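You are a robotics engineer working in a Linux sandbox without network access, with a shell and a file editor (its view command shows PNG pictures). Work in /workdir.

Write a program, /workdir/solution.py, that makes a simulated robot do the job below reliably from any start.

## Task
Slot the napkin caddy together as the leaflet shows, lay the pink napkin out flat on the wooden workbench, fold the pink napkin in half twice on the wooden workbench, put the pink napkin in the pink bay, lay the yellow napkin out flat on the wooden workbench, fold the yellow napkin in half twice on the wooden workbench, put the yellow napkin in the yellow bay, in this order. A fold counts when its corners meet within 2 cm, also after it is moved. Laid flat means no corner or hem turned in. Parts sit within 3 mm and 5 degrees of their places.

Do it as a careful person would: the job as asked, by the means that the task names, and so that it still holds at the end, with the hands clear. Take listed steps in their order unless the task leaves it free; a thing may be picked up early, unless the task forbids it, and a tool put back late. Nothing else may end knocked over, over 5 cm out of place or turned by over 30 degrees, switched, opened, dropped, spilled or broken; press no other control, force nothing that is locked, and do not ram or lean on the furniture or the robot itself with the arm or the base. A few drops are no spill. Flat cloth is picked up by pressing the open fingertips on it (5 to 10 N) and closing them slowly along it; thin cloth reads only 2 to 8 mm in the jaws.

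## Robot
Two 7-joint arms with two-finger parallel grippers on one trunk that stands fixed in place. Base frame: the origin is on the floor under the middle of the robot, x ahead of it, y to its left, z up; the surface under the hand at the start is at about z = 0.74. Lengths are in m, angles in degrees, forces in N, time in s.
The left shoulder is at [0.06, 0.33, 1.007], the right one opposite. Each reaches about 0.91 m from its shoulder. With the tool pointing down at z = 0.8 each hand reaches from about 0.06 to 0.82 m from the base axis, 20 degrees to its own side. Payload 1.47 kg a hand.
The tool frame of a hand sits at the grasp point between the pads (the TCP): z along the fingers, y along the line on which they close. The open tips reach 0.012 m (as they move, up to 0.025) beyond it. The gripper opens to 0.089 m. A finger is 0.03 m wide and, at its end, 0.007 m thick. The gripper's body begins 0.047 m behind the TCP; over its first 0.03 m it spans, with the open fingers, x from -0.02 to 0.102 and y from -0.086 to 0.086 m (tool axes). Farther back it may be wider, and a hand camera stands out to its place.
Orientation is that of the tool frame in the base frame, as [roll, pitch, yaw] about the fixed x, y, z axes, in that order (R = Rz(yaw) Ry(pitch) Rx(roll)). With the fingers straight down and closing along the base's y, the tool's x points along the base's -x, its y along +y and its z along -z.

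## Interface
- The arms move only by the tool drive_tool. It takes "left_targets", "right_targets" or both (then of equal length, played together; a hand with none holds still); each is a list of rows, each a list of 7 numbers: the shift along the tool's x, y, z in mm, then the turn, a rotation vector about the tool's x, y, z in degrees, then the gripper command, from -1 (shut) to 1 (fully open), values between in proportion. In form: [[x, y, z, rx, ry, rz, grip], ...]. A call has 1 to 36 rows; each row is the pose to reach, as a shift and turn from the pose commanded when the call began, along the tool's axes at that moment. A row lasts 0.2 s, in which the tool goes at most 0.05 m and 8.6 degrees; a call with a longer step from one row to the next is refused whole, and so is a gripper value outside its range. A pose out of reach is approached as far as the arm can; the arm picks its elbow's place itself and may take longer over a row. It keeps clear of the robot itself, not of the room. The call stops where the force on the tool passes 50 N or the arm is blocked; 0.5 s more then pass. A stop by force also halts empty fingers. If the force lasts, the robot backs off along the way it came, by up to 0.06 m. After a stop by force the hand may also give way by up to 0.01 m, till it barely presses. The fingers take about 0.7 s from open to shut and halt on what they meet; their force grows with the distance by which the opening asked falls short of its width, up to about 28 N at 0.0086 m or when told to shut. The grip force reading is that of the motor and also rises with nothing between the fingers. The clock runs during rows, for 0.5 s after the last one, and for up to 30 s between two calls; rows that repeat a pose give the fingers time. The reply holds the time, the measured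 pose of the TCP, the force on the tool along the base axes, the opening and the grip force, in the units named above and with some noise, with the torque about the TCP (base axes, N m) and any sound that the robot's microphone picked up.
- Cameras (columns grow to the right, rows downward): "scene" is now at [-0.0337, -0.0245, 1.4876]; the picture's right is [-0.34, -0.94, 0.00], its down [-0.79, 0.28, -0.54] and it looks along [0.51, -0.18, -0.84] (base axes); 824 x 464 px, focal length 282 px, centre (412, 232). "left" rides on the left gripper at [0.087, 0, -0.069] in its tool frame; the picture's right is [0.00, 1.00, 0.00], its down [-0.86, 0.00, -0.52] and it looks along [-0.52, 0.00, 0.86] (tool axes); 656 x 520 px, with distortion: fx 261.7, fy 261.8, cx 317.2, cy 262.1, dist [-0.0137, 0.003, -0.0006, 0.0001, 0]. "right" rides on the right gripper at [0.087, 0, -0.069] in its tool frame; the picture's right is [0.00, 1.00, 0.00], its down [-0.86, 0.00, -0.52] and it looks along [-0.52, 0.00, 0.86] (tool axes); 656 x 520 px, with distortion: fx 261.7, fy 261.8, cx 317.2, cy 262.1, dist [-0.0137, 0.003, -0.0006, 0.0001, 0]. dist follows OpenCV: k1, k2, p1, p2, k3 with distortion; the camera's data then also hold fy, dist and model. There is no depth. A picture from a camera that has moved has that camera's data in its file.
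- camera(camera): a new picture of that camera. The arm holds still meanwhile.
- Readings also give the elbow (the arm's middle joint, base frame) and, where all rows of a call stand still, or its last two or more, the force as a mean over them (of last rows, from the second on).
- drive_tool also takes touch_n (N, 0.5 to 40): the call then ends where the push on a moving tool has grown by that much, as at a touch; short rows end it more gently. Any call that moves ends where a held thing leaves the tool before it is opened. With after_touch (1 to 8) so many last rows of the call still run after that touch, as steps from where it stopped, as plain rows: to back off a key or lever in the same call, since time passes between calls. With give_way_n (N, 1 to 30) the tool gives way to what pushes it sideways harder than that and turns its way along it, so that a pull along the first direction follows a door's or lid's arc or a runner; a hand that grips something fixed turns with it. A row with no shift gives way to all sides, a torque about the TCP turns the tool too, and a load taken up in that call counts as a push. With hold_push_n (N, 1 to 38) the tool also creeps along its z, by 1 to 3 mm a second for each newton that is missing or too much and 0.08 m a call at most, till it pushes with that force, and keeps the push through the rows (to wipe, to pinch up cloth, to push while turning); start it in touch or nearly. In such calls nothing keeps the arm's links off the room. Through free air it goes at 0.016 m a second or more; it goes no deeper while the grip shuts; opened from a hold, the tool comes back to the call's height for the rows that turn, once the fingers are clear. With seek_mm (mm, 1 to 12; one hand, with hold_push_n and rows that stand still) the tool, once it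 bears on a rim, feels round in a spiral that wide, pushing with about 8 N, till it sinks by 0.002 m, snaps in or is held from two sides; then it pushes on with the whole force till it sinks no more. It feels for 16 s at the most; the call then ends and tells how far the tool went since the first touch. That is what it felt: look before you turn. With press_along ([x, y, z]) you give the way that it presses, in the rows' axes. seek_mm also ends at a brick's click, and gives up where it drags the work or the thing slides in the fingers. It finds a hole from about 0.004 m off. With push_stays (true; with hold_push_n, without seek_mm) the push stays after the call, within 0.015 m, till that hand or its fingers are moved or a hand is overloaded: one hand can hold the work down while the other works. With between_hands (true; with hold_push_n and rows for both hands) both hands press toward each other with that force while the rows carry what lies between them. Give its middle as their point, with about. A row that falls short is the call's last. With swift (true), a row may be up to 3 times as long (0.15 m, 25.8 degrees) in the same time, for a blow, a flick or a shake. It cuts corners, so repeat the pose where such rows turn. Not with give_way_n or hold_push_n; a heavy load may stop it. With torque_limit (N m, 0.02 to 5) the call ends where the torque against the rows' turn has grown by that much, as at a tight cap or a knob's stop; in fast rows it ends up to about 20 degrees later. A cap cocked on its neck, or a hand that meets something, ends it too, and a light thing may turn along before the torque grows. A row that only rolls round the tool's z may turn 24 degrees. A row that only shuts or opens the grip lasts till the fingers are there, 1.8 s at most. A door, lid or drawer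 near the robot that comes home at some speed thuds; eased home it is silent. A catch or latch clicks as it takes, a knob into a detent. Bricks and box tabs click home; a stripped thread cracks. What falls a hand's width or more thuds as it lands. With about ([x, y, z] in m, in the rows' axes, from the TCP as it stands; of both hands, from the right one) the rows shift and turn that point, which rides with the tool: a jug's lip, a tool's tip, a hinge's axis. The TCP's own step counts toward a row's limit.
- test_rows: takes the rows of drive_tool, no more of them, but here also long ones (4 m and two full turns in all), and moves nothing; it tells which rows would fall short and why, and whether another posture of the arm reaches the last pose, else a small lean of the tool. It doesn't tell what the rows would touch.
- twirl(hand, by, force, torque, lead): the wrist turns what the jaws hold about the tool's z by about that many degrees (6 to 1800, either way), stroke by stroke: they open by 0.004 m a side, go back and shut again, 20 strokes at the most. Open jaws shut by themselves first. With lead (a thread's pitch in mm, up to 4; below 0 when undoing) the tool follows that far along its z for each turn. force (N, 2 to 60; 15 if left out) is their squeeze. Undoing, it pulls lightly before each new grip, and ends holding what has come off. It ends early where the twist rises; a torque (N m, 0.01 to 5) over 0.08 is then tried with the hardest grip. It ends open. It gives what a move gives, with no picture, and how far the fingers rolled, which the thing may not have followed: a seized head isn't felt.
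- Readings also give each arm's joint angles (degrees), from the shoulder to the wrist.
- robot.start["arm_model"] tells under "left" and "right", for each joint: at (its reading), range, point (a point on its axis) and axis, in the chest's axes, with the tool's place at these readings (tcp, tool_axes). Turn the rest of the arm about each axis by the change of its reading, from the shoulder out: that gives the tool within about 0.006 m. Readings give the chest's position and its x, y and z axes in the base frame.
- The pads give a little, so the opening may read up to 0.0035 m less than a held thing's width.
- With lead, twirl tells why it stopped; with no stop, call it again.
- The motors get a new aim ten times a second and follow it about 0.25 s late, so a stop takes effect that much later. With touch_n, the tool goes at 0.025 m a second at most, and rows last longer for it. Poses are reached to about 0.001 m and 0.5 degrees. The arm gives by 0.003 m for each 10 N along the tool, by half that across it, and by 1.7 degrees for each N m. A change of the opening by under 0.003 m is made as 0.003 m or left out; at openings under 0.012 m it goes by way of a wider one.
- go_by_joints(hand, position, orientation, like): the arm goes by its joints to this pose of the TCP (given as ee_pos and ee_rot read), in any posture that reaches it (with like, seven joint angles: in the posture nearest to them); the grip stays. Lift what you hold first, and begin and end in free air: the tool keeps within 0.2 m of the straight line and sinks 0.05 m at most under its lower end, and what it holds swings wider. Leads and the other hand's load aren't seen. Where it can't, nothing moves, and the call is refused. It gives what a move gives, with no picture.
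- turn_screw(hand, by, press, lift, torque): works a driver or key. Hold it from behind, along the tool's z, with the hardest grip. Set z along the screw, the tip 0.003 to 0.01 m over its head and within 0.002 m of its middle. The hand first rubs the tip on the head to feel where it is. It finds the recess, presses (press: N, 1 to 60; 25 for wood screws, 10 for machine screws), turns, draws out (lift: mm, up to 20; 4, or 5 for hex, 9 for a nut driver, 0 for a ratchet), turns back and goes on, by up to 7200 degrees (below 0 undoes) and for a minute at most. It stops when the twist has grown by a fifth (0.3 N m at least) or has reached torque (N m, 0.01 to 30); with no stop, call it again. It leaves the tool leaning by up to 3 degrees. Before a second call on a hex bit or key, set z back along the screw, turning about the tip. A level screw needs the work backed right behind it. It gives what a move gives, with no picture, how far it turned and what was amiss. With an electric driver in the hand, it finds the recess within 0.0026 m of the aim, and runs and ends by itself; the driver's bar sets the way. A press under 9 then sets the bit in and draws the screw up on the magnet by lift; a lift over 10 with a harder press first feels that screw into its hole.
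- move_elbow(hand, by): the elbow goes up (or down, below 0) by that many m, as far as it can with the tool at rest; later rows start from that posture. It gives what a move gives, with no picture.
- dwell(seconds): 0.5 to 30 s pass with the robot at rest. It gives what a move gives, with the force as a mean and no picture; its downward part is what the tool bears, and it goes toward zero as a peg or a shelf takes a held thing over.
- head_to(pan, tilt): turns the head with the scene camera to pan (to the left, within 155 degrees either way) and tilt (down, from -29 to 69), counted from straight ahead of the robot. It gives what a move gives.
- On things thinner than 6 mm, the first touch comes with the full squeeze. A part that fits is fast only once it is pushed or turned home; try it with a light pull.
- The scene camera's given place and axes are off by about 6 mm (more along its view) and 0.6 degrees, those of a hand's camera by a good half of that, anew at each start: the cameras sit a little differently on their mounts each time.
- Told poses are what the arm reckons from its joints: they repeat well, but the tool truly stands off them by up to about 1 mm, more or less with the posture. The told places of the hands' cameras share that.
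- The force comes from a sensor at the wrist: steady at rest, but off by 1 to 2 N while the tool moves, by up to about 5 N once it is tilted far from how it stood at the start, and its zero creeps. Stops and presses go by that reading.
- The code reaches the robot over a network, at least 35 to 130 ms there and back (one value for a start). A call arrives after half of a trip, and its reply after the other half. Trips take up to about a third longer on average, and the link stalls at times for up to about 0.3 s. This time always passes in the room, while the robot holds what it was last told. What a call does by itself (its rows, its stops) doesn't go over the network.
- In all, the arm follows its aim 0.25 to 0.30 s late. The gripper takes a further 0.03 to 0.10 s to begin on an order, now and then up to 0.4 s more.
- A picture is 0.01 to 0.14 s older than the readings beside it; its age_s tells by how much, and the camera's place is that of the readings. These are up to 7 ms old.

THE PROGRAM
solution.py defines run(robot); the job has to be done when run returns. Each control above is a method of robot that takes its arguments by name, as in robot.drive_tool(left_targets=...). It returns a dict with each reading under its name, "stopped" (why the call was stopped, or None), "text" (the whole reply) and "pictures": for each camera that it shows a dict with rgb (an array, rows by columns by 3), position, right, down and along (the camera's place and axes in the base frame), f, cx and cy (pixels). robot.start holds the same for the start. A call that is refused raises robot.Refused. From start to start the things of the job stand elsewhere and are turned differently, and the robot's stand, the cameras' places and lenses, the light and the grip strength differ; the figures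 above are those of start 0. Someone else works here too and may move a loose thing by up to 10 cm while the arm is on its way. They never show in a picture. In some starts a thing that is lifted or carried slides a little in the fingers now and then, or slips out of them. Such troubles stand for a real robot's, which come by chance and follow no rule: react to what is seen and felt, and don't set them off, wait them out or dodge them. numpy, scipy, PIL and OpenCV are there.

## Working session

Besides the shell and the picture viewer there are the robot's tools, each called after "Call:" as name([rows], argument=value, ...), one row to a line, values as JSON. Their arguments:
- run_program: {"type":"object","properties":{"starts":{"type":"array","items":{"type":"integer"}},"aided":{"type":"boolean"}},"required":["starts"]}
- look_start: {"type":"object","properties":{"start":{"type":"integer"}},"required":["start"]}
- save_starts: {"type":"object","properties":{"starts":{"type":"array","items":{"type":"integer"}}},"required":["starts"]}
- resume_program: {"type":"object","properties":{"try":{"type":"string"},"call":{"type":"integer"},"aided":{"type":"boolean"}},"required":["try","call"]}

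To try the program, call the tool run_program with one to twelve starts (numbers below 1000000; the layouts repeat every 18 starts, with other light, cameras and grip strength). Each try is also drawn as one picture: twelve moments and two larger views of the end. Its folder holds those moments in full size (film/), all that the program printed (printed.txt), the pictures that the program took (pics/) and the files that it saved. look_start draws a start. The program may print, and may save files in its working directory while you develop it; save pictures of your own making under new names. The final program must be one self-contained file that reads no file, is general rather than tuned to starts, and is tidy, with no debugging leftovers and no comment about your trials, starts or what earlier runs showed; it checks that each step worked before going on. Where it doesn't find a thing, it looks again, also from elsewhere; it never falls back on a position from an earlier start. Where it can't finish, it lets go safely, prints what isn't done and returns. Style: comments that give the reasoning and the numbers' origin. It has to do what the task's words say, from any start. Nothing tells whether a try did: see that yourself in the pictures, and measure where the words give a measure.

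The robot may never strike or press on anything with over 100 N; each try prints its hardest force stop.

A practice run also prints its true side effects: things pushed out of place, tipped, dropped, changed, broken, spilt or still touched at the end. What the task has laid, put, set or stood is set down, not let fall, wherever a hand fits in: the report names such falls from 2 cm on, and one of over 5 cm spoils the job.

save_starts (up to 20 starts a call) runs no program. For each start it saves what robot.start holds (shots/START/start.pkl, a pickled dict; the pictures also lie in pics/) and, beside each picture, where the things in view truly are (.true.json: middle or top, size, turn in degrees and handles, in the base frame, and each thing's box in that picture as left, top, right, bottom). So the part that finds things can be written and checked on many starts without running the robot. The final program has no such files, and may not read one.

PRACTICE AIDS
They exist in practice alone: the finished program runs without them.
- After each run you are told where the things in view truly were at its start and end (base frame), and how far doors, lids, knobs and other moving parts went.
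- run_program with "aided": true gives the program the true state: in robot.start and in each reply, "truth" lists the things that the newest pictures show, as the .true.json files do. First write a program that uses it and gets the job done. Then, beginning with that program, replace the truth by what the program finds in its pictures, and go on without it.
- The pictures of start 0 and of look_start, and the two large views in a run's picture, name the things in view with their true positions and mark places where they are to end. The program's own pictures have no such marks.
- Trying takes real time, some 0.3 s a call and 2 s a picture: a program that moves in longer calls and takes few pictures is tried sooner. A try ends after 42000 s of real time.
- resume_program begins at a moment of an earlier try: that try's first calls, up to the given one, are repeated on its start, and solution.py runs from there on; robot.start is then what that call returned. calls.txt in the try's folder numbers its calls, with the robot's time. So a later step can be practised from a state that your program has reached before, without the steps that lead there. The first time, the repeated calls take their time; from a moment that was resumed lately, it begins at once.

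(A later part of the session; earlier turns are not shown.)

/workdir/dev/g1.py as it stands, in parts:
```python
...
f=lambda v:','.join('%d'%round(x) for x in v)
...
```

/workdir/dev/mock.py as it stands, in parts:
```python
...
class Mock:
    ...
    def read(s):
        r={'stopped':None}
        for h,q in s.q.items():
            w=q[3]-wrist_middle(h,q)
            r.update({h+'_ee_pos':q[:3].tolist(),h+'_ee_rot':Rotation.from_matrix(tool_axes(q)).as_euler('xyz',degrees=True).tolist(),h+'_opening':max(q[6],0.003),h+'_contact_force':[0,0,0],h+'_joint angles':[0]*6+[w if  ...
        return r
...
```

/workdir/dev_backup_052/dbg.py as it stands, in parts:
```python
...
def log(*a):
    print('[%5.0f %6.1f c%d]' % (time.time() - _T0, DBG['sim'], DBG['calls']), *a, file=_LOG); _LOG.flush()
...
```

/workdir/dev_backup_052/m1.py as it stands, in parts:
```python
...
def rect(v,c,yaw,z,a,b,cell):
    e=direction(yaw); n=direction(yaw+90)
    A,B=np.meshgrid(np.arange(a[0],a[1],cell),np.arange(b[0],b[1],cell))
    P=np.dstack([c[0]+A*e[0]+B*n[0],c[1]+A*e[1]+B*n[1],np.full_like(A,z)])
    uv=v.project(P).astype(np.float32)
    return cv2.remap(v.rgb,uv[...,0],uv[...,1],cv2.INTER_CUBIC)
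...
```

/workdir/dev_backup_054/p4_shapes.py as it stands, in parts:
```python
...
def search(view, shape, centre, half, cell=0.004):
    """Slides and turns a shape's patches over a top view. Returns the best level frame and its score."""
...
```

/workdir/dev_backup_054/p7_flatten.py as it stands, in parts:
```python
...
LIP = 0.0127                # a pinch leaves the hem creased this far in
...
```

```bash
cd /workdir; cat dev/sh2.py dev/zoomc.py; python3 dev/sh2.py 330 yellow 054_122:78-85; cp dev/v.png dev/v1.png
```

```text
exec(open('/workdir/dev/lib.py').read())
# sh2.py px colour run:a,b,c-d ... : top views with true corners and their heights (mm)
px=int(sys.argv[1]); name=sys.argv[2]+' napkin'; ims=[]
for a in sys.argv[3:]:
    r,ns=a.split(':'); r='/workdir/runs/'+r.replace('_','_start'); m=mounts(r) if ' CAL ' in open(r+'/log.txt').read() else {'x':0}
    for part in ns.split(','):
        lo,hi=(part.split('-')*2)[:2]
        for n in range(int(lo),int(hi)+1):
            d=cview(r,n,m); T=thing(d,name); v=d['view']
            if T is None or np.linalg.norm(v.frame.origin-T['centre'])<0.22 or T['top_z']>0.84: im=cv2.resize(v.rgb[20:480,88:548],(px,px))
            else:
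                c=np.array(T['own_corners']); half=max(0.11,np.abs(c[:,:2]-T['centre'][:2]).max()+0.035)
                t=TopView(v,T['centre'],half,0.742,2*half/px); im=cv2.resize(np.ascontiguousarray(t.rgb[::-1,::-1]),(px,px))
                for i,p in enumerate(c):
                    u=tuple(int(k) for k in (px-(p[:2]-t.corner)/t.cell)[::-1]); cv2.circle(im,u,2,(0,0,255),-1); cv2.putText(im,'%d:%d'%(i,round((p[2]-0.741)*1000)),(min(u[0],px-40),u[1]-4),0,0.42,(0,0,255),1)
            cv2.putText(im,'%s v%d %s'%(a.split(':')[0][-3:],n,T and T['lies_open']),(2,px-4),0,0.45,(0,255,0),1); ims.append(im)
n=1800//px; grid([ims[i:i+n] for i in range(0,len(ims),n)],'/workdir/dev/v.png')
exec(open('/workdir/dev/lib.py').read())
# zoomc.py px half run:colour:n,... : raw-picture zoom round the true corners (mean), labelled
px=int(sys.argv[1]); half=float(sys.argv[2]); ims=[]
for a in sys.argv[3:]:
    r,col,ns=a.split(':'); r='/workdir/runs/'+r.replace('_','_start'); m=mounts(r) if ' CAL ' in open(r+'/log.txt').read() else {'x':0}
    for n in ns.split(','):
        d=cview(r,int(n),m); T=thing(d,{'p':'pink','y':'yellow'}[col]+' napkin'); v=d['view']
        if T is None: ims.append(cv2.resize(v.rgb[20:480,88:548],(px,px))); continue
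        c=np.array(T['own_corners']); mid=np.median(c,0); u=v.project(mid); h=half*262/np.linalg.norm(mid-v.frame.origin); k=px/2/h
        im=cv2.warpAffine(v.rgb,np.array([[k,0,px/2-k*u[0]],[0,k,px/2-k*u[1]]]),(px,px),flags=cv2.INTER_CUBIC)
        for i,p in enumerate(c):
            q=tuple(int(x) for x in (v.project(p)-u)*k+px/2); cv2.circle(im,q,2,(0,0,255),-1); cv2.putText(im,'%d:%d'%(i,round((p[2]-c[:,2].min())*1000)),(q[0]+3,q[1]-3),0,0.4,(0,0,255),1)
        cv2.putText(im,'%s v%s'%(a.split(':')[0][-3:],n),(2,px-4),0,0.45,(0,255,0),1); ims.append(im)
n=1800//px; grid([ims[i:i+n] for i in range(0,len(ims),n)],'/workdir/dev/v.png')
```

View /workdir/dev/v1.png

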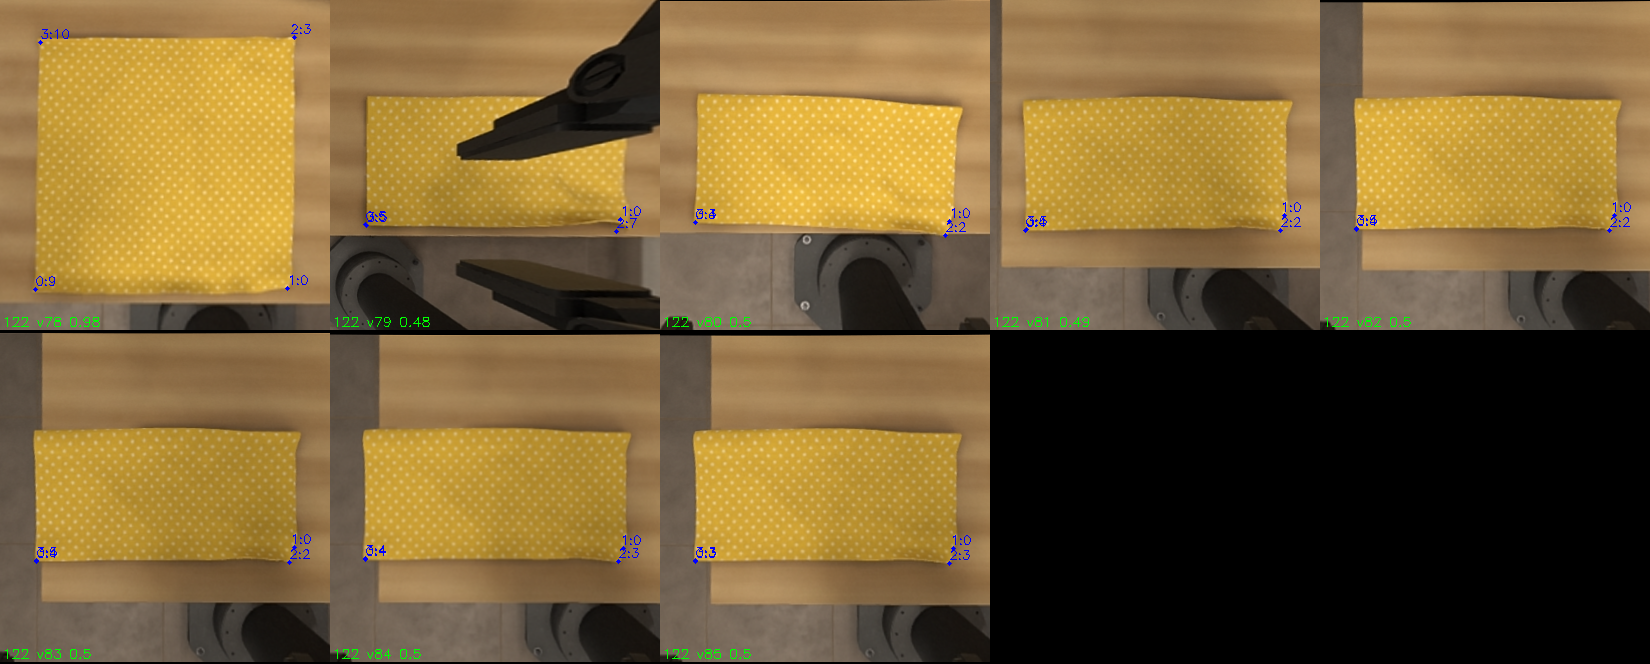

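```bash
cd /workdir; cat dev/lg.sh; n=$(grep -n "pic v080" runs/054_start122/log.txt | cut -d: -f1); sed -n "$n,+45p" runs/054_start122/log.txt | grep -v "STATE\|'hand'" | cut -c1-200
```

```text
#!/bin/bash
awk -v a=$2 -v b=$3 '{match($0,/c[0-9]+\]/); c=substr($0,RSTART+1,RLENGTH-2)+0; if(c>=a&&c<=b) print}' /workdir/runs/${1/_/_start}/log.txt | grep -vE "'hand'|pic v" | sed -e 's/^\[[^c]*c/c/' -e 's/array//g' -e 's/np.float64//g' -e 's/\b0\.\([0-9]\)/.\1/g' -e 's/, / /g' | cut -c1-${4:-200}
[ 5173 1700.0 c922]    pic v080 left
[ 5173 1700.0 c922] RECT [0.3692 0.1205] -2.4 [128.1 255.7] [2.7 3.3 2.8 1. ] 5.0 3.2 spans [128. 126. 260. 255.] far 260.8
[ 5175 1702.2 c923]     l[0.3696, 0.1207, 0.8098][-179.8, 0.0, -2.4] F[-0.6, -0.3, 1.2] o0.0888 j7=32 
[ 5177 1703.4 c924]     l[0.3696, 0.1211, 0.7572][-179.7, 0.0, -2.4] F[-0.8, -0.3, 1.1] o0.0888 j7=30 
[ 5190 1706.2 c925]    {'hold_push_n': 4} l[0.407, 0.3531, 0.7538][-180.0, -0.1, -0.2] F[-0.8, -0.9, 4.4] o0.0888 j7=-8 
[ 5194 1707.5 c926]     l[0.4068, 0.3531, 0.8591][-179.9, -0.3, -0.1] F[-0.7, -0.2, 1.1] o0.0888 j7=2 
[ 5195 1708.5 c927]     l[0.4075, 0.352, 0.9294][-179.9, -0.2, -0.2] F[-0.8, -0.1, 0.7] o0.0888 j7=3 
[ 5197 1709.9 c928]     l[0.3377, 0.3515, 0.9526][180.0, -12.9, 0.1] F[-1.59, -0.17, 1.32] o0.0888 j7=7 
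[ 5198 1709.9 c929]    pic v081 left
[ 5198 1709.9 c929] RECT [0.4011 0.3057] 0.5 [127.8 255.3] [3.4 2.  3.2 0.2] 6.0 3.5 spans [128. 126. 259. 255.] far 261.4
[ 5198 1709.9 c929] EDGE [0.5032 0.4573] [0.0058 1.    ] over -0.0241373434825706
[ 5201 1712.3 c930]     l[0.4012, 0.3059, 0.81][-179.8, 0.1, 0.8] F[-0.7, -0.2, 1.3] o0.0888 j7=8 
[ 5204 1713.5 c931]     l[0.4011, 0.3061, 0.7571][-179.8, 0.2, 0.7] F[-0.8, -0.4, 1.3] o0.0888 j7=3 
[ 5211 1715.1 c932]    {'hold_push_n': 4} l[0.407, 0.3525, 0.754][-179.9, 0.1, -0.5] F[-0.6, -0.6, 1.4] o0.0888 j7=-7 
[ 5215 1716.3 c933]     l[0.4069, 0.3523, 0.8592][-179.8, -0.1, -0.5] F[-0.7, -0.2, 1.1] o0.0888 j7=1 
[ 5216 1717.3 c934]     l[0.4068, 0.3521, 0.9297][-179.8, 0.0, -0.5] F[-0.8, -0.1, 0.9] o0.0888 j7=2 
[ 5217 1718.7 c935]     l[0.3376, 0.352, 0.9534][179.9, -12.7, 0.1] F[-1.49, -0.29, 1.14] o0.0888 j7=4 
[ 5218 1718.7 c936]    pic v082 left
[ 5219 1718.7 c936] RECT [0.4049 0.3349] 0.4 [128.2 253.7] [4.1 3.  3.2 0.4] 5.2 4.0 spans [128. 126. 257. 254.] far 258.4
[ 5219 1718.7 c936] EDGE [0.3749 0.4582] [0.0053 1.    ] over 0.00577646871865399
[ 5221 1721.1 c937]     l[0.4053, 0.3353, 0.8094][-179.9, -0.2, 0.4] F[-0.8, -0.4, 1.2] o0.0888 j7=2 
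[ 5224 1722.3 c938]     l[0.4049, 0.3359, 0.7571][-179.9, 0.0, 0.4] F[-0.9, -0.2, 0.8] o0.0888 j7=-2 
[ 5230 1723.7 c939]    {'hold_push_n': 4} l[0.4066, 0.352, 0.7545][-179.9, 0.0, -0.1] F[-0.7, -0.6, 1.2] o0.0888 j7=-6 
[ 5233 1724.9 c940]     l[0.4064, 0.3531, 0.8599][-179.9, -0.2, 0.0] F[-0.4, -0.1, 1.2] o0.0888 j7=0 
[ 5235 1726.1 c941]     l[0.4072, 0.3529, 0.9299][-179.9, -0.1, -0.1] F[-0.7, 0.0, 0.8] o0.0888 j7=1 
[ 5237 1727.5 c942]     l[0.3377, 0.3526, 0.9531][179.9, -12.9, -0.1] F[-1.22, -0.2, 1.16] o0.0888 j7=3 
[ 5238 1727.5 c943]    pic v083 left
[ 5238 1727.5 c943] RECT [0.4049 0.3354] 0.4 [128.2 254. ] [5.  3.  2.8 0.1] 4.6 3.9 spans [128. 126. 257. 254.] far 258.1
[ 5238 1727.5 c943] EDGE [0.4083 0.4582] [0.0048 1.    ] over 0.005930609480155655
[ 5240 1729.8 c944]     l[0.4046, 0.3358, 0.8098][179.7, 0.1, 0.2] F[-0.6, -0.3, 1.2] o0.0888 j7=0 
[ 5243 1731.1 c945]     l[0.405, 0.3361, 0.7573][179.7, 0.1, 0.2] F[-0.6, -0.3, 1.0] o0.0888 j7=-4 
[ 5249 1732.5 c946]    {'hold_push_n': 4} l[0.4069, 0.3528, 0.7547][179.6, 0.1, -0.5] F[-0.6, -0.4, 1.2] o0.0888 j7=-8 
[ 5253 1733.7 c947]     l[0.4061, 0.3523, 0.8599][179.7, -0.1, -0.4] F[-0.8, -0.3, 1.0] o0.0888 j7=-1 
[ 5254 1734.8 c948]     l[0.4069, 0.3512, 0.9299][179.7, 0.0, -0.4] F[-0.8, -0.1, 0.7] o0.0888 j7=-0 
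[ 5256 1736.3 c949]     l[0.3377, 0.3516, 0.9534][-180.0, -12.8, 0.0] F[-1.52, -0.32, 1.33] o0.0888 j7=2 
[ 5257 1736.3 c950]    pic v084 left
[ 5257 1736.3 c950] RECT [0.406  0.3423] 0.0 [127.9 255.6] [4.6 2.9 2.4 0.4] 5.0 4.1 spans [128. 126. 259. 256.] far 260.0
[ 5257 1736.3 c950] EDGE [0.3944 0.4584] [0.0052 1.    ] over 0.011866710481466022
[ 5260 1738.6 c951]     l[0.4064, 0.3425, 0.8098][-179.7, -0.1, 0.2] F[-0.8, -0.2, 1.2] o0.0888 j7=0 
[ 5262 1739.8 c952]     l[0.4061, 0.3427, 0.757][-179.8, 0.0, 0.2] F[-0.8, -0.3, 0.8] o0.0888 j7=-3 
```

```bash
cd /workdir; cat > dev/g4.py <<'EOF'
import sys,re,ast,numpy as np
for r in sys.argv[1:]:
    Z={'l':[], 'r':[]}
    for l in open(r+'/log.txt'):
        t=float(l[7:14]) if re.match(r'\[\s*\d+\s+[\d.]+ c',l) else 0
        t=float(l[1:].split()[1]) if t else 0
        for h,z,rot,F in re.findall(r'([lr])\[[^,]*,[^,]*, ([\d.]+)\](\[[^\]]*\]) F(\[[^\]]*\])',l):
            if float(z)>0.8 and abs(abs(ast.literal_eval(rot)[0])-180)<3 and abs(ast.literal_eval(rot)[1])<3: Z[h].append((t,ast.literal_eval(F)[2]))
    print(r[-3:],*[h+' '+' '.join('%.1f'%np.median([f for t,f in Z[h] if a<t<a+400] or [np.nan]) for a in range(0,2200,400))+' sd %.2f'%np.std(np.diff([f for t,f in Z[h]])) for h in 'lr'])
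EOF
python3 dev/g4.py runs/054_start*
cat > dev/g5.py <<'EOF'
exec(open('/workdir/dev/g1.py').read().split("if __name__")[0])
# smooth_out results: measured far hem and true corners
for r in sys.argv[1:]:
    L=[l for l in open(r+'/log.txt') if re.search(r'\] (IRON|STATE|RECT|PAIR|LIP|   pic)',l)]; pic=0
    for i,l in enumerate(L):
        if '   pic' in l: pic=int(l.split('pic v')[1][:3])
        if '] RECT' in l and 'seen' in L[i-1] and 'IRON' in L[i-3]:
            a=[float(x) for x in re.findall(r'-?[\d.]+',l.split('RECT')[1])]
            if min(a[3:5])<247.5 or max(a[5:11])>8: continue
            c=np.array(ast.literal_eval(re.search(r'(\[\[.*\]\])',L[i-1]).group(1)))*1000; far=np.argsort(-c[:,0]); o=sorted(far[:2],key=lambda i:-c[i,1])+sorted(far[2:],key=lambda i:-c[i,1]); c=c[o]
            y=np.radians(a[2]); M=np.array([[np.cos(y),np.sin(y),0],[-np.sin(y),np.cos(y),0],[0,0,1]]); nom=np.array([[1,1,0],[1,-1,0],[-1,1,0],[-1,-1,0]])*126
            print('%.1f'%a[-1],r[-3:],'v%d'%pic,'OK ' if 'FLAT' in L[i+1] else 'rej','AB %.0f'%np.linalg.norm(c[0]-c[1]),'%.0fx%.0f'%(a[3],a[4]),' '.join(f(x) for x in (c-[a[0]*1000,a[1]*1000,741])@M.T-nom))
EOF
python3 dev/g5.py runs/054_start* | sort -n
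```

```text
120 l -0.8 -0.6 -1.1 -0.9 -0.4 -0.8 sd 0.27 r -0.1 0.1 0.4 0.4 0.4 0.5 sd 1.54
121 l -0.3 -0.3 -0.6 -0.5 nan nan sd 0.92 r -0.2 -0.2 -0.2 0.3 nan nan sd 0.47
122 l 0.3 0.3 1.1 1.0 1.1 1.5 sd 0.67 r -0.0 -0.1 -0.3 -0.7 -1.1 -1.1 sd 0.64
123 l -0.2 -0.1 0.0 0.0 0.5 0.3 sd 0.68 r -0.6 -0.9 -1.1 -0.9 -1.0 -1.0 sd 1.25
124 l -0.1 0.2 0.2 -0.3 -0.9 -1.1 sd 1.01 r -0.3 -0.1 -0.1 0.0 -0.3 -0.3 sd 1.07
125 l -0.1 -0.3 -0.4 -0.6 -0.8 -0.9 sd 0.96 r 0.2 0.2 0.3 0.4 0.1 0.1 sd 0.97
126 l -0.2 -0.4 -0.5 -0.3 -0.3 0.0 sd 0.32 r -0.0 -0.3 -0.8 -1.0 -0.9 -0.9 sd 1.23
127 l 0.2 0.2 0.3 0.2 0.2 0.2 sd 0.71 r -0.8 -0.1 0.0 0.2 0.2 0.6 sd 1.08
128 l 0.1 0.1 0.4 0.5 0.4 0.3 sd 0.79 r -0.4 -0.5 -0.3 -0.7 -1.0 -1.1 sd 0.81
129 l 0.1 0.2 0.2 0.3 0.1 0.3 sd 0.90 r -0.1 0.0 0.2 0.2 0.1 0.1 sd 0.48
130 l -0.2 -0.6 -0.6 -0.3 -0.3 -0.7 sd 0.77 r -0.6 -0.5 -0.2 -0.2 0.1 -0.3 sd 1.38
131 l -0.2 -0.2 -0.1 0.1 0.1 0.1 sd 0.75 r -0.0 -0.4 -1.2 -1.9 -2.6 -2.8 sd 1.21
242.0 123 v71 rej AB 240 252x248 -1,-1,6 -3,11,15 2,-4,0 4,4,10
242.6 129 v85 rej AB 242 252x249 -3,-10,4 1,0,0 -2,0,6 1,8,0
242.8 130 v90 rej AB 244 249x248 -6,-4,0 -8,4,13 1,-9,0 -2,0,5
243.0 129 v90 rej AB 247 252x252 2,1,0 -7,6,12 -1,-4,6 0,-2,5
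243.8 124 v68 rej AB 247 253x253 0,-2,8 2,3,0 7,1,8 3,1,5
244.5 124 v57 rej AB 245 252x254 0,1,0 -4,8,6 1,-1,0 1,-2,9
244.5 128 v88 rej AB 246 255x253 -5,0,10 -5,6,9 2,-1,9 -1,-4,4
244.6 127 v48 rej AB 245 253x251 -1,0,7 -2,7,0 3,1,0 0,2,0
244.9 128 v53 rej AB 248 252x253 -1,-1,0 -1,3,0 3,-5,0 -2,-3,0
245.0 126 v81 rej AB 244 248x252 -2,-1,0 -8,8,13 1,-4,0 1,0,9
245.3 123 v54 rej AB 248 250x252 4,0,0 1,4,0 6,-1,0 -2,-1,0
245.6 121 v44 rej AB 242 252x251 -2,-1,9 -2,8,14 2,2,6 3,0,2
245.6 124 v50 rej AB 245 252x253 -2,-4,10 1,3,0 1,3,7 4,6,3
245.8 128 v65 rej AB 243 250x255 -6,-10,13 -1,-1,6 3,2,10 5,-4,10
246.1 120 v65 rej AB 246 252x251 -5,-1,10 0,5,4 1,1,0 8,6,11
246.2 125 v53 rej AB 250 250x251 0,-2,0 0,0,0 5,-9,0 2,-1,3
246.2 128 v61 rej AB 249 253x254 3,1,0 3,4,0 2,-4,0 0,-3,0
246.3 123 v76 rej AB 247 251x251 -5,-4,10 1,1,0 0,1,0 0,4,0
247.0 122 v43 rej AB 248 254x253 1,2,3 1,6,7 1,-2,7 3,-3,8
247.4 120 v100 rej AB 249 253x249 -2,2,0 -3,5,10 -2,-7,8 -3,5,0
247.4 120 v86 rej AB 249 252x252 -7,0,11 3,3,0 -4,3,0 3,6,0
247.4 129 v95 OK  AB 249 251x251 -1,-5,7 -2,-2,0 -2,1,5 2,4,0
247.4 130 v53 rej AB 246 252x253 -4,2,9 -3,8,8 -1,-3,0 -1,-3,0
247.6 126 v47 rej AB 247 248x253 -4,-1,1 -3,4,8 0,-2,4 2,2,6
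247.7 127 v63 rej AB 247 254x250 -2,-3,9 0,2,3 0,-2,0 1,4,0
247.9 131 v55 OK  AB 246 253x252 -5,-2,8 -5,4,9 1,-3,0 3,6,14
248.0 128 v57 rej AB 246 252x254 -4,-6,12 1,0,7 3,0,9 5,-5,9
248.3 124 v74 OK  AB 249 252x252 -1,-1,0 -4,2,0 1,1,1 2,-1,9
248.3 124 v93 rej AB 248 252x251 -8,-3,11 0,1,4 -2,0,1 3,9,0
248.5 131 v75 OK  AB 248 251x254 0,-2,3 -4,2,10 1,-1,1 0,3,10
248.9 128 v94 OK  AB 250 253x252 1,-1,0 0,1,7 0,2,0 1,1,0
249.1 126 v63 OK  AB 249 252x253 -3,-2,8 1,1,5 -1,3,6 0,3,0
249.3 130 v45 OK  AB 248 253x252 -5,-1,9 -4,3,8 1,-1,0 -1,-3,0
249.4 127 v72 OK  AB 248 249x253 -7,-3,10 -2,1,8 2,-1,7 3,-2,9
249.7 125 v57 OK  AB 248 251x253 -2,-6,9 0,-2,7 5,0,9 5,-2,9
250.0 122 v54 OK  AB 252 253x255 1,-2,0 3,-2,0 -2,2,0 0,3,0
250.0 128 v69 OK  AB 254 250x255 0,1,0 -1,-1,0 0,-4,0 0,-3,0
250.4 121 v48 OK  AB 248 253x254 -2,-1,10 2,3,6 0,0,0 2,-2,0
250.4 123 v80 OK  AB 249 253x254 -2,3,7 -3,7,13 -1,0,0 4,-3,10
250.7 121 v68 OK  AB 250 254x251 1,0,9 -2,2,9 7,-3,0 1,-2,1
251.1 129 v63 OK  AB 250 250x257 -4,1,9 0,3,8 1,-1,0 4,5,0
251.5 129 v50 OK  AB 251 252x248 -4,-1,10 -1,0,8 -1,-5,0 2,-1,11
252.0 120 v54 OK  AB 252 252x252 -6,0,11 -1,0,9 2,2,7 2,1,6
252.2 131 v92 OK  AB 251 252x252 -7,1,10 -3,2,6 0,-5,0 -4,-2,0
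252.4 120 v44 OK  AB 252 250x254 -1,-1,9 0,-1,8 0,1,0 4,3,6
252.4 123 v44 OK  AB 251 252x254 -2,1,11 -5,2,9 -1,2,0 5,4,7
252.5 123 v58 OK  AB 251 252x254 -1,-2,7 -3,-1,9 1,2,9 3,4,9
252.7 120 v90 OK  AB 253 252x253 -5,5,10 -4,4,9 3,1,0 1,-2,8
253.1 122 v90 OK  AB 252 254x254 1,1,7 1,0,4 1,3,5 5,3,0
253.5 122 v78 OK  AB 253 254x254 -3,-1,10 3,-2,3 3,3,9 5,4,0
253.5 125 v43 OK  AB 251 254x253 -1,-2,9 -1,-1,10 4,0,6 5,5,6
253.7 127 v53 OK  AB 253 253x254 -7,1,9 -6,0,9 -3,1,0 3,5,9
253.7 130 v71 OK  AB 253 251x254 -4,0,9 -5,-1,9 0,2,0 -2,2,0
253.9 120 v70 OK  AB 253 252x250 -2,1,10 -2,0,9 0,1,2 2,5,0
254.0 122 v60 OK  AB 250 252x256 0,4,8 0,5,8 1,1,8 7,-4,8
254.0 125 v69 OK  AB 251 250x253 -2,-3,11 -1,-2,10 6,2,8 4,5,5
256.7 128 v43 OK  AB 255 252x254 -2,1,11 -3,-3,11 0,-2,0 4,0,10
```

```bash
cd /workdir; cat > dev/g6.py <<'EOF'
exec(open('/workdir/dev/g1.py').read().split("if __name__")[0])
# every FLIP of an open napkin: corner heights before the pinch (the two taken), pinch readings, after the lay, after ironing
def corners(l): return np.array(ast.literal_eval(re.search(r'(\[\[.*\]\])',l).group(1)))*1000
for r in sys.argv[1:]:
    L=[l for l in open(r+'/log.txt') if re.search(r'\] (IRON|STATE seen|STATE FLAT|RECT|PAIR|LIP|TWO|ONE|PINCH|WIDTH|   pic)',l)]; pic=0; prev=''
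    for i,l in enumerate(L):
        if '   pic' in l: pic=int(l.split('pic v')[1][:3])
        if '] ONE' in l: prev='ONE'
        if '] TWO' not in l: continue
        kind=l.split()[l.split().index('TWO')+1][:4]+'%+.0f'%float(l.split()[-1]); was,prev=prev,kind
        if 'FLIP' not in l: continue
        j=i+1
        while j<len(L) and '] PAIR' not in L[j] and '] LIP' not in L[j]: j+=1
        seg=L[i:j+1]; irons=[k for k,x in enumerate(seg) if '] IRON' in x]
        if not irons: continue
        before=[x for x in L[:i] if 'STATE seen' in x][-1]; seen=[x for x in seg[:irons[0]] if 'STATE seen' in x]; aft=[x for x in seg[irons[0]:] if 'STATE seen' in x]
        if not aft: continue
        c=corners(aft[0]); far=np.argsort(-c[:,0]); o=sorted(far[:2],key=lambda i:-c[i,1])
        spots=[np.array([float(v) for v in a.split(',')])*1000 for a in re.findall(r'\(array\(\[([^\]]*)\]\)',l)]
        b=corners(before); rect=[x for x in seg[irons[0]:] if '] RECT' in x]
        print(r[-3:],'v%d'%pic,was.ljust(8),kind.ljust(8),'area',before.split()[before.split().index('area')+1][:4],'z0',f(b[o,2]-741),'d',f([np.linalg.norm(b[k,:2]-s) for k,s in zip(o,spots)]),'p',f([1e4*float(x) for x in re.findall(r'\d\.\d+',[x for x in seg if 'PINCH' in x][-1].split('PINCH')[1])]),'z1',f(corners(seen[0])[o,2]-741),'z2',f(c[o,2]-741),'far',rect[0].split()[-1],'LIP '+f([1e4*float(x) for x in re.findall(r'\d\.\d+',seg[-1].split('LIP')[1])[:2]]) if 'LIP' in seg[-1] else '')
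EOF
python3 dev/g6.py runs/054_start*
```

```text
120 v41 STRA-20  FLIP-7   area 0.82 z0 0,1 d 19,16 p 23,19 z1 12,11 z2 9,8 far 252.4 LIP 15,15
120 v51 ONE      FLIP-20  area 0.45 z0 0,4 d 14,15 p 23,23 z1 10,12 z2 11,9 far 252.0 LIP 15,15
120 v62 STRA-12  FLIP+52  area 0.57 z0 0,8 d 19,36 p 23,30 z1 11,11 z2 10,4 far 246.1 
120 v67 STRA+0   FLIP-88  area 0.97 z0 12,0 d 13,18 p 19,23 z1 11,10 z2 10,9 far 253.9 LIP 15,15
120 v84 ONE      FLIP+20  area 0.54 z0 0,5 d 15,15 p 23,15 z1 10,0 z2 11,0 far 247.4 
120 v88 STRA-2   FLIP-0   area 0.97 z0 0,0 d 20,16 p 23,23 z1 11,11 z2 10,9 far 252.7 LIP 15,15
120 v98 STRA-17  FLIP-64  area 0.62 z0 11,4 d 15,17 p 23,23 z1 7,12 z2 0,10 far 247.4 
121 v41 STRA-8   FLIP+48  area 0.56 z0 0,0 d 15,23 p 23,21 z1 14,17 z2 9,14 far 245.6 
121 v46 STRA+3   FLIP+91  area 0.99 z0 2,9 d 16,16 p 23,81 z1 11,10 z2 10,6 far 250.4 LIP 16,16
121 v66 STRA+10  FLIP-38  area 0.56 z0 5,0 d 17,16 p 21,23 z1 13,12 z2 9,9 far 250.7 LIP 16,16
122 v41 STRA+50  FLIP-0   area 0.98 z0 5,1 d 17,16 p 19,15 z1 8,8 z2 3,7 far 247.0 
122 v52 STRA+0   FLIP+1   area 0.98 z0 8,9 d 15,16 p 15,15 z1 0,0 z2 0,0 far 250.0 LIP 0,0
122 v58 STRA-5   FLIP+1   area 0.58 z0 0,0 d 17,16 p 19,19 z1 13,10 z2 8,8 far 254.0 LIP 15,0
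122 v76 STRA+53  FLIP-1   area 0.91 z0 0,1 d 17,16 p 22,19 z1 13,6 z2 10,3 far 253.5 LIP 15,0
122 v87 ONE      FLIP-19  area 0.46 z0 4,3 d 17,15 p 89,19 z1 11,9 z2 7,4 far 253.1 LIP 15,0
123 v40 ONE      FLIP-36  area 0.46 z0 0,0 d 19,18 p 19,91 z1 11,1 z2 11,12 far 250.6 LIP 17,17
123 v52 STRA-45  FLIP-15  area 0.55 z0 3,9 d 17,15 p 19,19 z1 4,0 z2 0,0 far 245.3 
123 v56 STRA+0   FLIP+0   area 0.97 z0 0,0 d 17,16 p 17,19 z1 6,13 z2 7,9 far 252.5 LIP 19,17
123 v68 STRA+11  FLIP+18  area 0.45 z0 3,0 d 15,24 p 67,17 z1 12,8 z2 8,17 far 222.5 
123 v73 STRA+1   FLIP-0   area 0.96 z0 0,10 d 19,14 p 19,19 z1 14,0 z2 10,0 far 246.3 
123 v78 STRA+1   FLIP-2   area 0.97 z0 0,0 d 17,16 p 19,84 z1 14,16 z2 7,13 far 250.4 LIP 17,17
123 v94 ONE      FLIP+3   area 0.39 z0 23,22 d 42,11 p 19,17 z1 0,0 z2 0,0 far 249.4 
124 v47 FLIP-30  FLIP+4   area 0.76 z0 1,1 d 17,16 p 24,20 z1 12,0 z2 10,0 far 245.6 
124 v54 STRA+1   FLIP+1   area 0.98 z0 7,3 d 16,15 p 20,20 z1 0,9 z2 0,6 far 244.5 
124 v65 STRA-7   FLIP-31  area 0.70 z0 0,8 d 18,15 p 80,15 z1 14,0 z2 8,0 far 243.8 
124 v70 STRA-1   FLIP+1   area 0.98 z0 12,4 d 17,16 p 15,20 z1 16,14 z2 0,0 far 246.5 LIP 0,15
124 v89 STRA+36  FLIP+8   area 0.83 z0 0,0 d 16,18 p 20,20 z1 9,6 z2 11,4 far 243.3 
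125 v41 STRA+39  FLIP+1   area 0.96 z0 0,1 d 15,16 p 24,20 z1 12,11 z2 9,10 far 253.5 LIP 16,16
125 v51 STRA-49  FLIP-22  area 0.61 z0 8,4 d 14,18 p 16,16 z1 0,0 z2 0,0 far 246.2 
125 v55 STRA-2   FLIP+1   area 0.95 z0 0,3 d 16,16 p 24,20 z1 11,12 z2 9,7 far 249.7 LIP 16,16
125 v67 STRA+94  FLIP+3   area 0.96 z0 0,4 d 15,16 p 20,20 z1 10,11 z2 11,10 far 254.0 LIP 16,16
126 v44 FLIP-12  FLIP-49  area 0.68 z0 2,1 d 18,19 p 21,21 z1 15,12 z2 1,8 far 246.8 
126 v61 STRA-93  FLIP+0   area 0.95 z0 3,4 d 16,16 p 21,21 z1 9,7 z2 8,5 far 249.1 LIP 15,15
126 v74 STRA-1   FLIP+8   area 0.79 z0 10,10 d 13,19 p 21,21 z1 10,0 z2 4,0 far 246.3 
126 v79 STRA+90  FLIP+2   area 0.96 z0 8,0 d 16,21 p 15,65 z1 4,10 z2 0,13 far 245.0 
126 v83 STRA-4   FLIP-1   area 0.95 z0 0,9 d 17,15 p 21,15 z1 10,4 z2 11,0 far 249.4 
127 v45 FLIP+41  FLIP+14  area 0.74 z0 0,4 d 16,16 p 21,21 z1 12,5 z2 7,0 far 244.6 
127 v51 STRA+2   FLIP+4   area 0.97 z0 0,0 d 17,17 p 21,21 z1 13,10 z2 9,9 far 253.7 LIP 17,17
127 v61 FLIP-27  FLIP+56  area 0.59 z0 4,14 d 17,10 p 21,21 z1 12,6 z2 9,3 far 247.7 
127 v70 STRA+93  FLIP-0   area 0.95 z0 0,4 d 15,17 p 21,21 z1 12,10 z2 10,8 far 249.4 LIP 17,17
128 v41 STRA-25  FLIP-14  area 0.77 z0 0,0 d 17,20 p 20,20 z1 12,12 z2 11,11 far 256.7 LIP 15,15
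128 v51 FLIP-35  FLIP-48  area 0.55 z0 7,6 d 13,18 p 15,15 z1 0,0 z2 0,0 far 244.9 
128 v55 STRA+1   FLIP-1   area 0.97 z0 0,0 d 16,19 p 20,20 z1 14,9 z2 12,7 far 248.0 
128 v59 STRA+1   FLIP-1   area 0.97 z0 9,9 d 13,17 p 15,15 z1 0,0 z2 0,0 far 246.2 
128 v63 STRA-1   FLIP+0   area 0.98 z0 0,0 d 13,19 p 15,20 z1 10,9 z2 13,6 far 245.8 
128 v67 STRA-3   FLIP-2   area 0.97 z0 10,10 d 15,17 p 15,15 z1 0,2 z2 0,0 far 250.0 LIP 0,0
128 v86 STRA+8   FLIP-0   area 0.96 z0 1,0 d 16,20 p 24,20 z1 12,14 z2 10,9 far 244.5 
128 v92 STRA+5   FLIP+2   area 0.97 z0 9,4 d 15,17 p 15,20 z1 0,13 z2 0,7 far 248.9 LIP 0,15
129 v41 FLIP+2   FLIP+51  area 0.54 z0 0,27 d 18,9 p 24,19 z1 13,0 z2 10,0 far 223.9 
129 v47 STRA-2   FLIP+2   area 0.91 z0 0,0 d 19,17 p 19,19 z1 12,16 z2 10,8 far 251.5 LIP 17,17
129 v59 FLIP+21  FLIP+5   area 0.84 z0 0,0 d 14,13 p 19,19 z1 10,12 z2 9,8 far 249.9 LIP 17,17
129 v83 FLIP-39  FLIP+8   area 0.91 z0 11,12 d 16,15 p 41,17 z1 6,0 z2 4,0 far 242.6 
129 v88 STRA+3   FLIP+4   area 0.94 z0 6,0 d 17,15 p 24,19 z1 8,11 z2 0,12 far 243.0 
129 v92 STRA+1   FLIP+4   area 0.96 z0 6,5 d 14,16 p 19,19 z1 13,2 z2 7,0 far 247.4 LIP 17,17
130 v43 FLIP-0   FLIP-2   area 0.90 z0 0,0 d 16,19 p 23,20 z1 12,13 z2 9,8 far 249.3 LIP 17,17
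130 v50 FLIP-36  FLIP-15  area 0.74 z0 0,0 d 16,19 p 20,20 z1 12,15 z2 9,8 far 247.4 
130 v69 STRA+2   FLIP+2   area 0.97 z0 0,0 d 16,18 p 20,23 z1 12,11 z2 9,9 far 253.7 LIP 17,17
130 v88 STRA-8   FLIP+7   area 0.77 z0 13,0 d 14,17 p 89,20 z1 11,11 z2 0,13 far 242.8 
131 v52 STRA-10  FLIP-2   area 0.95 z0 3,0 d 14,19 p 24,20 z1 11,15 z2 8,9 far 247.9 LIP 17,17
131 v68 ONE      FLIP+22  area 0.46 z0 8,19 d 14,10 p 20,20 z1 13,0 z2 7,0 far 236.8 
131 v73 STRA-2   FLIP-0   area 0.97 z0 11,0 d 12,19 p 20,20 z1 10,15 z2 3,10 far 248.5 LIP 17,17
131 v90 STRA-14  FLIP-1   area 0.93 z0 0,0 d 17,18 p 20,20 z1 11,20 z2 10,6 far 252.2 LIP 17,17
```

```bash
cd /workdir; python3 dev/g6.py runs/05[012]_start* | sed 's/far [^ ]* //' | awk '$6>0.88' | sort -k4,4 | awk '{t=substr($4,5)+0; if(t<0)t=-t; p=substr($3,5)+0; if(p<0)p=-p; print (t>45?"T":"-") (p>45?"P":"-") substr($3,1,1), $0}' | sort
```

```text
--F 101 v63 FLIP+18  FLIP+2   area 0.96 z0 0,0 d 16,20 p 20,20 z1 12,12 z2 10,9 LIP 17,17
--F t93 v67 FLIP+4   FLIP-0   area 0.96 z0 0,0 d 15,19 p 19,19 z1 12,11 z2 14,9 LIP 17,17
--S 104 v41 STRA-18  FLIP-10  area 0.92 z0 0,0 d 20,16 p 19,19 z1 15,14 z2 9,8 LIP 16,19
--S 106 v64 STRA-16  FLIP+1   area 0.97 z0 1,0 d 17,18 p 21,21 z1 12,11 z2 10,12 LIP 18,18
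--S 112 v55 STRA-2   FLIP-2   area 0.97 z0 0,19 d 19,11 p 19,15 z1 12,0 z2 9,0 LIP 15,15
--S 113 v47 STRA-3   FLIP-0   area 0.98 z0 0,0 d 16,17 p 20,20 z1 10,11 z2 12,10 LIP 16,16
--S 114 v76 STRA-6   FLIP-1   area 0.95 z0 9,11 d 15,13 p 19,19 z1 0,0 z2 0,0 LIP 0,16
--S 116 v85 STRA-1   FLIP+1   area 0.95 z0 0,0 d 19,18 p 15,20 z1 13,12 z2 4,13 LIP 0,20
--S t90 v45 STRA+2   FLIP+0   area 0.97 z0 9,4 d 15,16 p 16,20 z1 0,16 z2 0,14 LIP 0,16
--S t90 v72 STRA-19  FLIP+4   area 0.92 z0 0,0 d 15,18 p 20,20 z1 11,11 z2 10,10 LIP 16,16
--S t91 v86 STRA-15  FLIP+0   area 0.97 z0 0,0 d 16,14 p 20,20 z1 10,11 z2 11,10 LIP 15,15
-PF t93 v81 FLIP+65  FLIP+4   area 0.91 z0 10,0 d 13,20 p 19,19 z1 7,8 z2 0,12 LIP 17,17
-PS 117 v42 STRA+50  FLIP+0   area 0.99 z0 0,0 d 17,17 p 19,19 z1 13,12 z2 11,17 LIP 15,15
-PS 119 v53 STRA+86  FLIP+6   area 0.95 z0 6,0 d 12,16 p 20,11 z1 7,11 z2 1,9 LIP 17,17
T-S 110 v71 STRA+4   FLIP+96  area 0.98 z0 11,8 d 12,15 p 20,72 z1 8,14 z2 3,8 LIP 16,16
T-S 116 v47 STRA-1   FLIP+96  area 1.00 z0 0,16 d 17,18 p 15,77 z1 1,8 z2 1,0 
T-S 116 v56 STRA-2   FLIP+91  area 0.97 z0 0,0 d 15,19 p 20,20 z1 12,7 z2 12,0 
TPF t93 v46 FLIP+48  FLIP+92  area 0.94 z0 0,0 d 18,20 p 19,48 z1 12,9 z2 10,15 LIP 17,17
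TPS 116 v65 STRA+85  FLIP+90  area 0.97 z0 15,20 d 9,18 p 20,15 z1 0,0 z2 0,0 LIP 15,20
```

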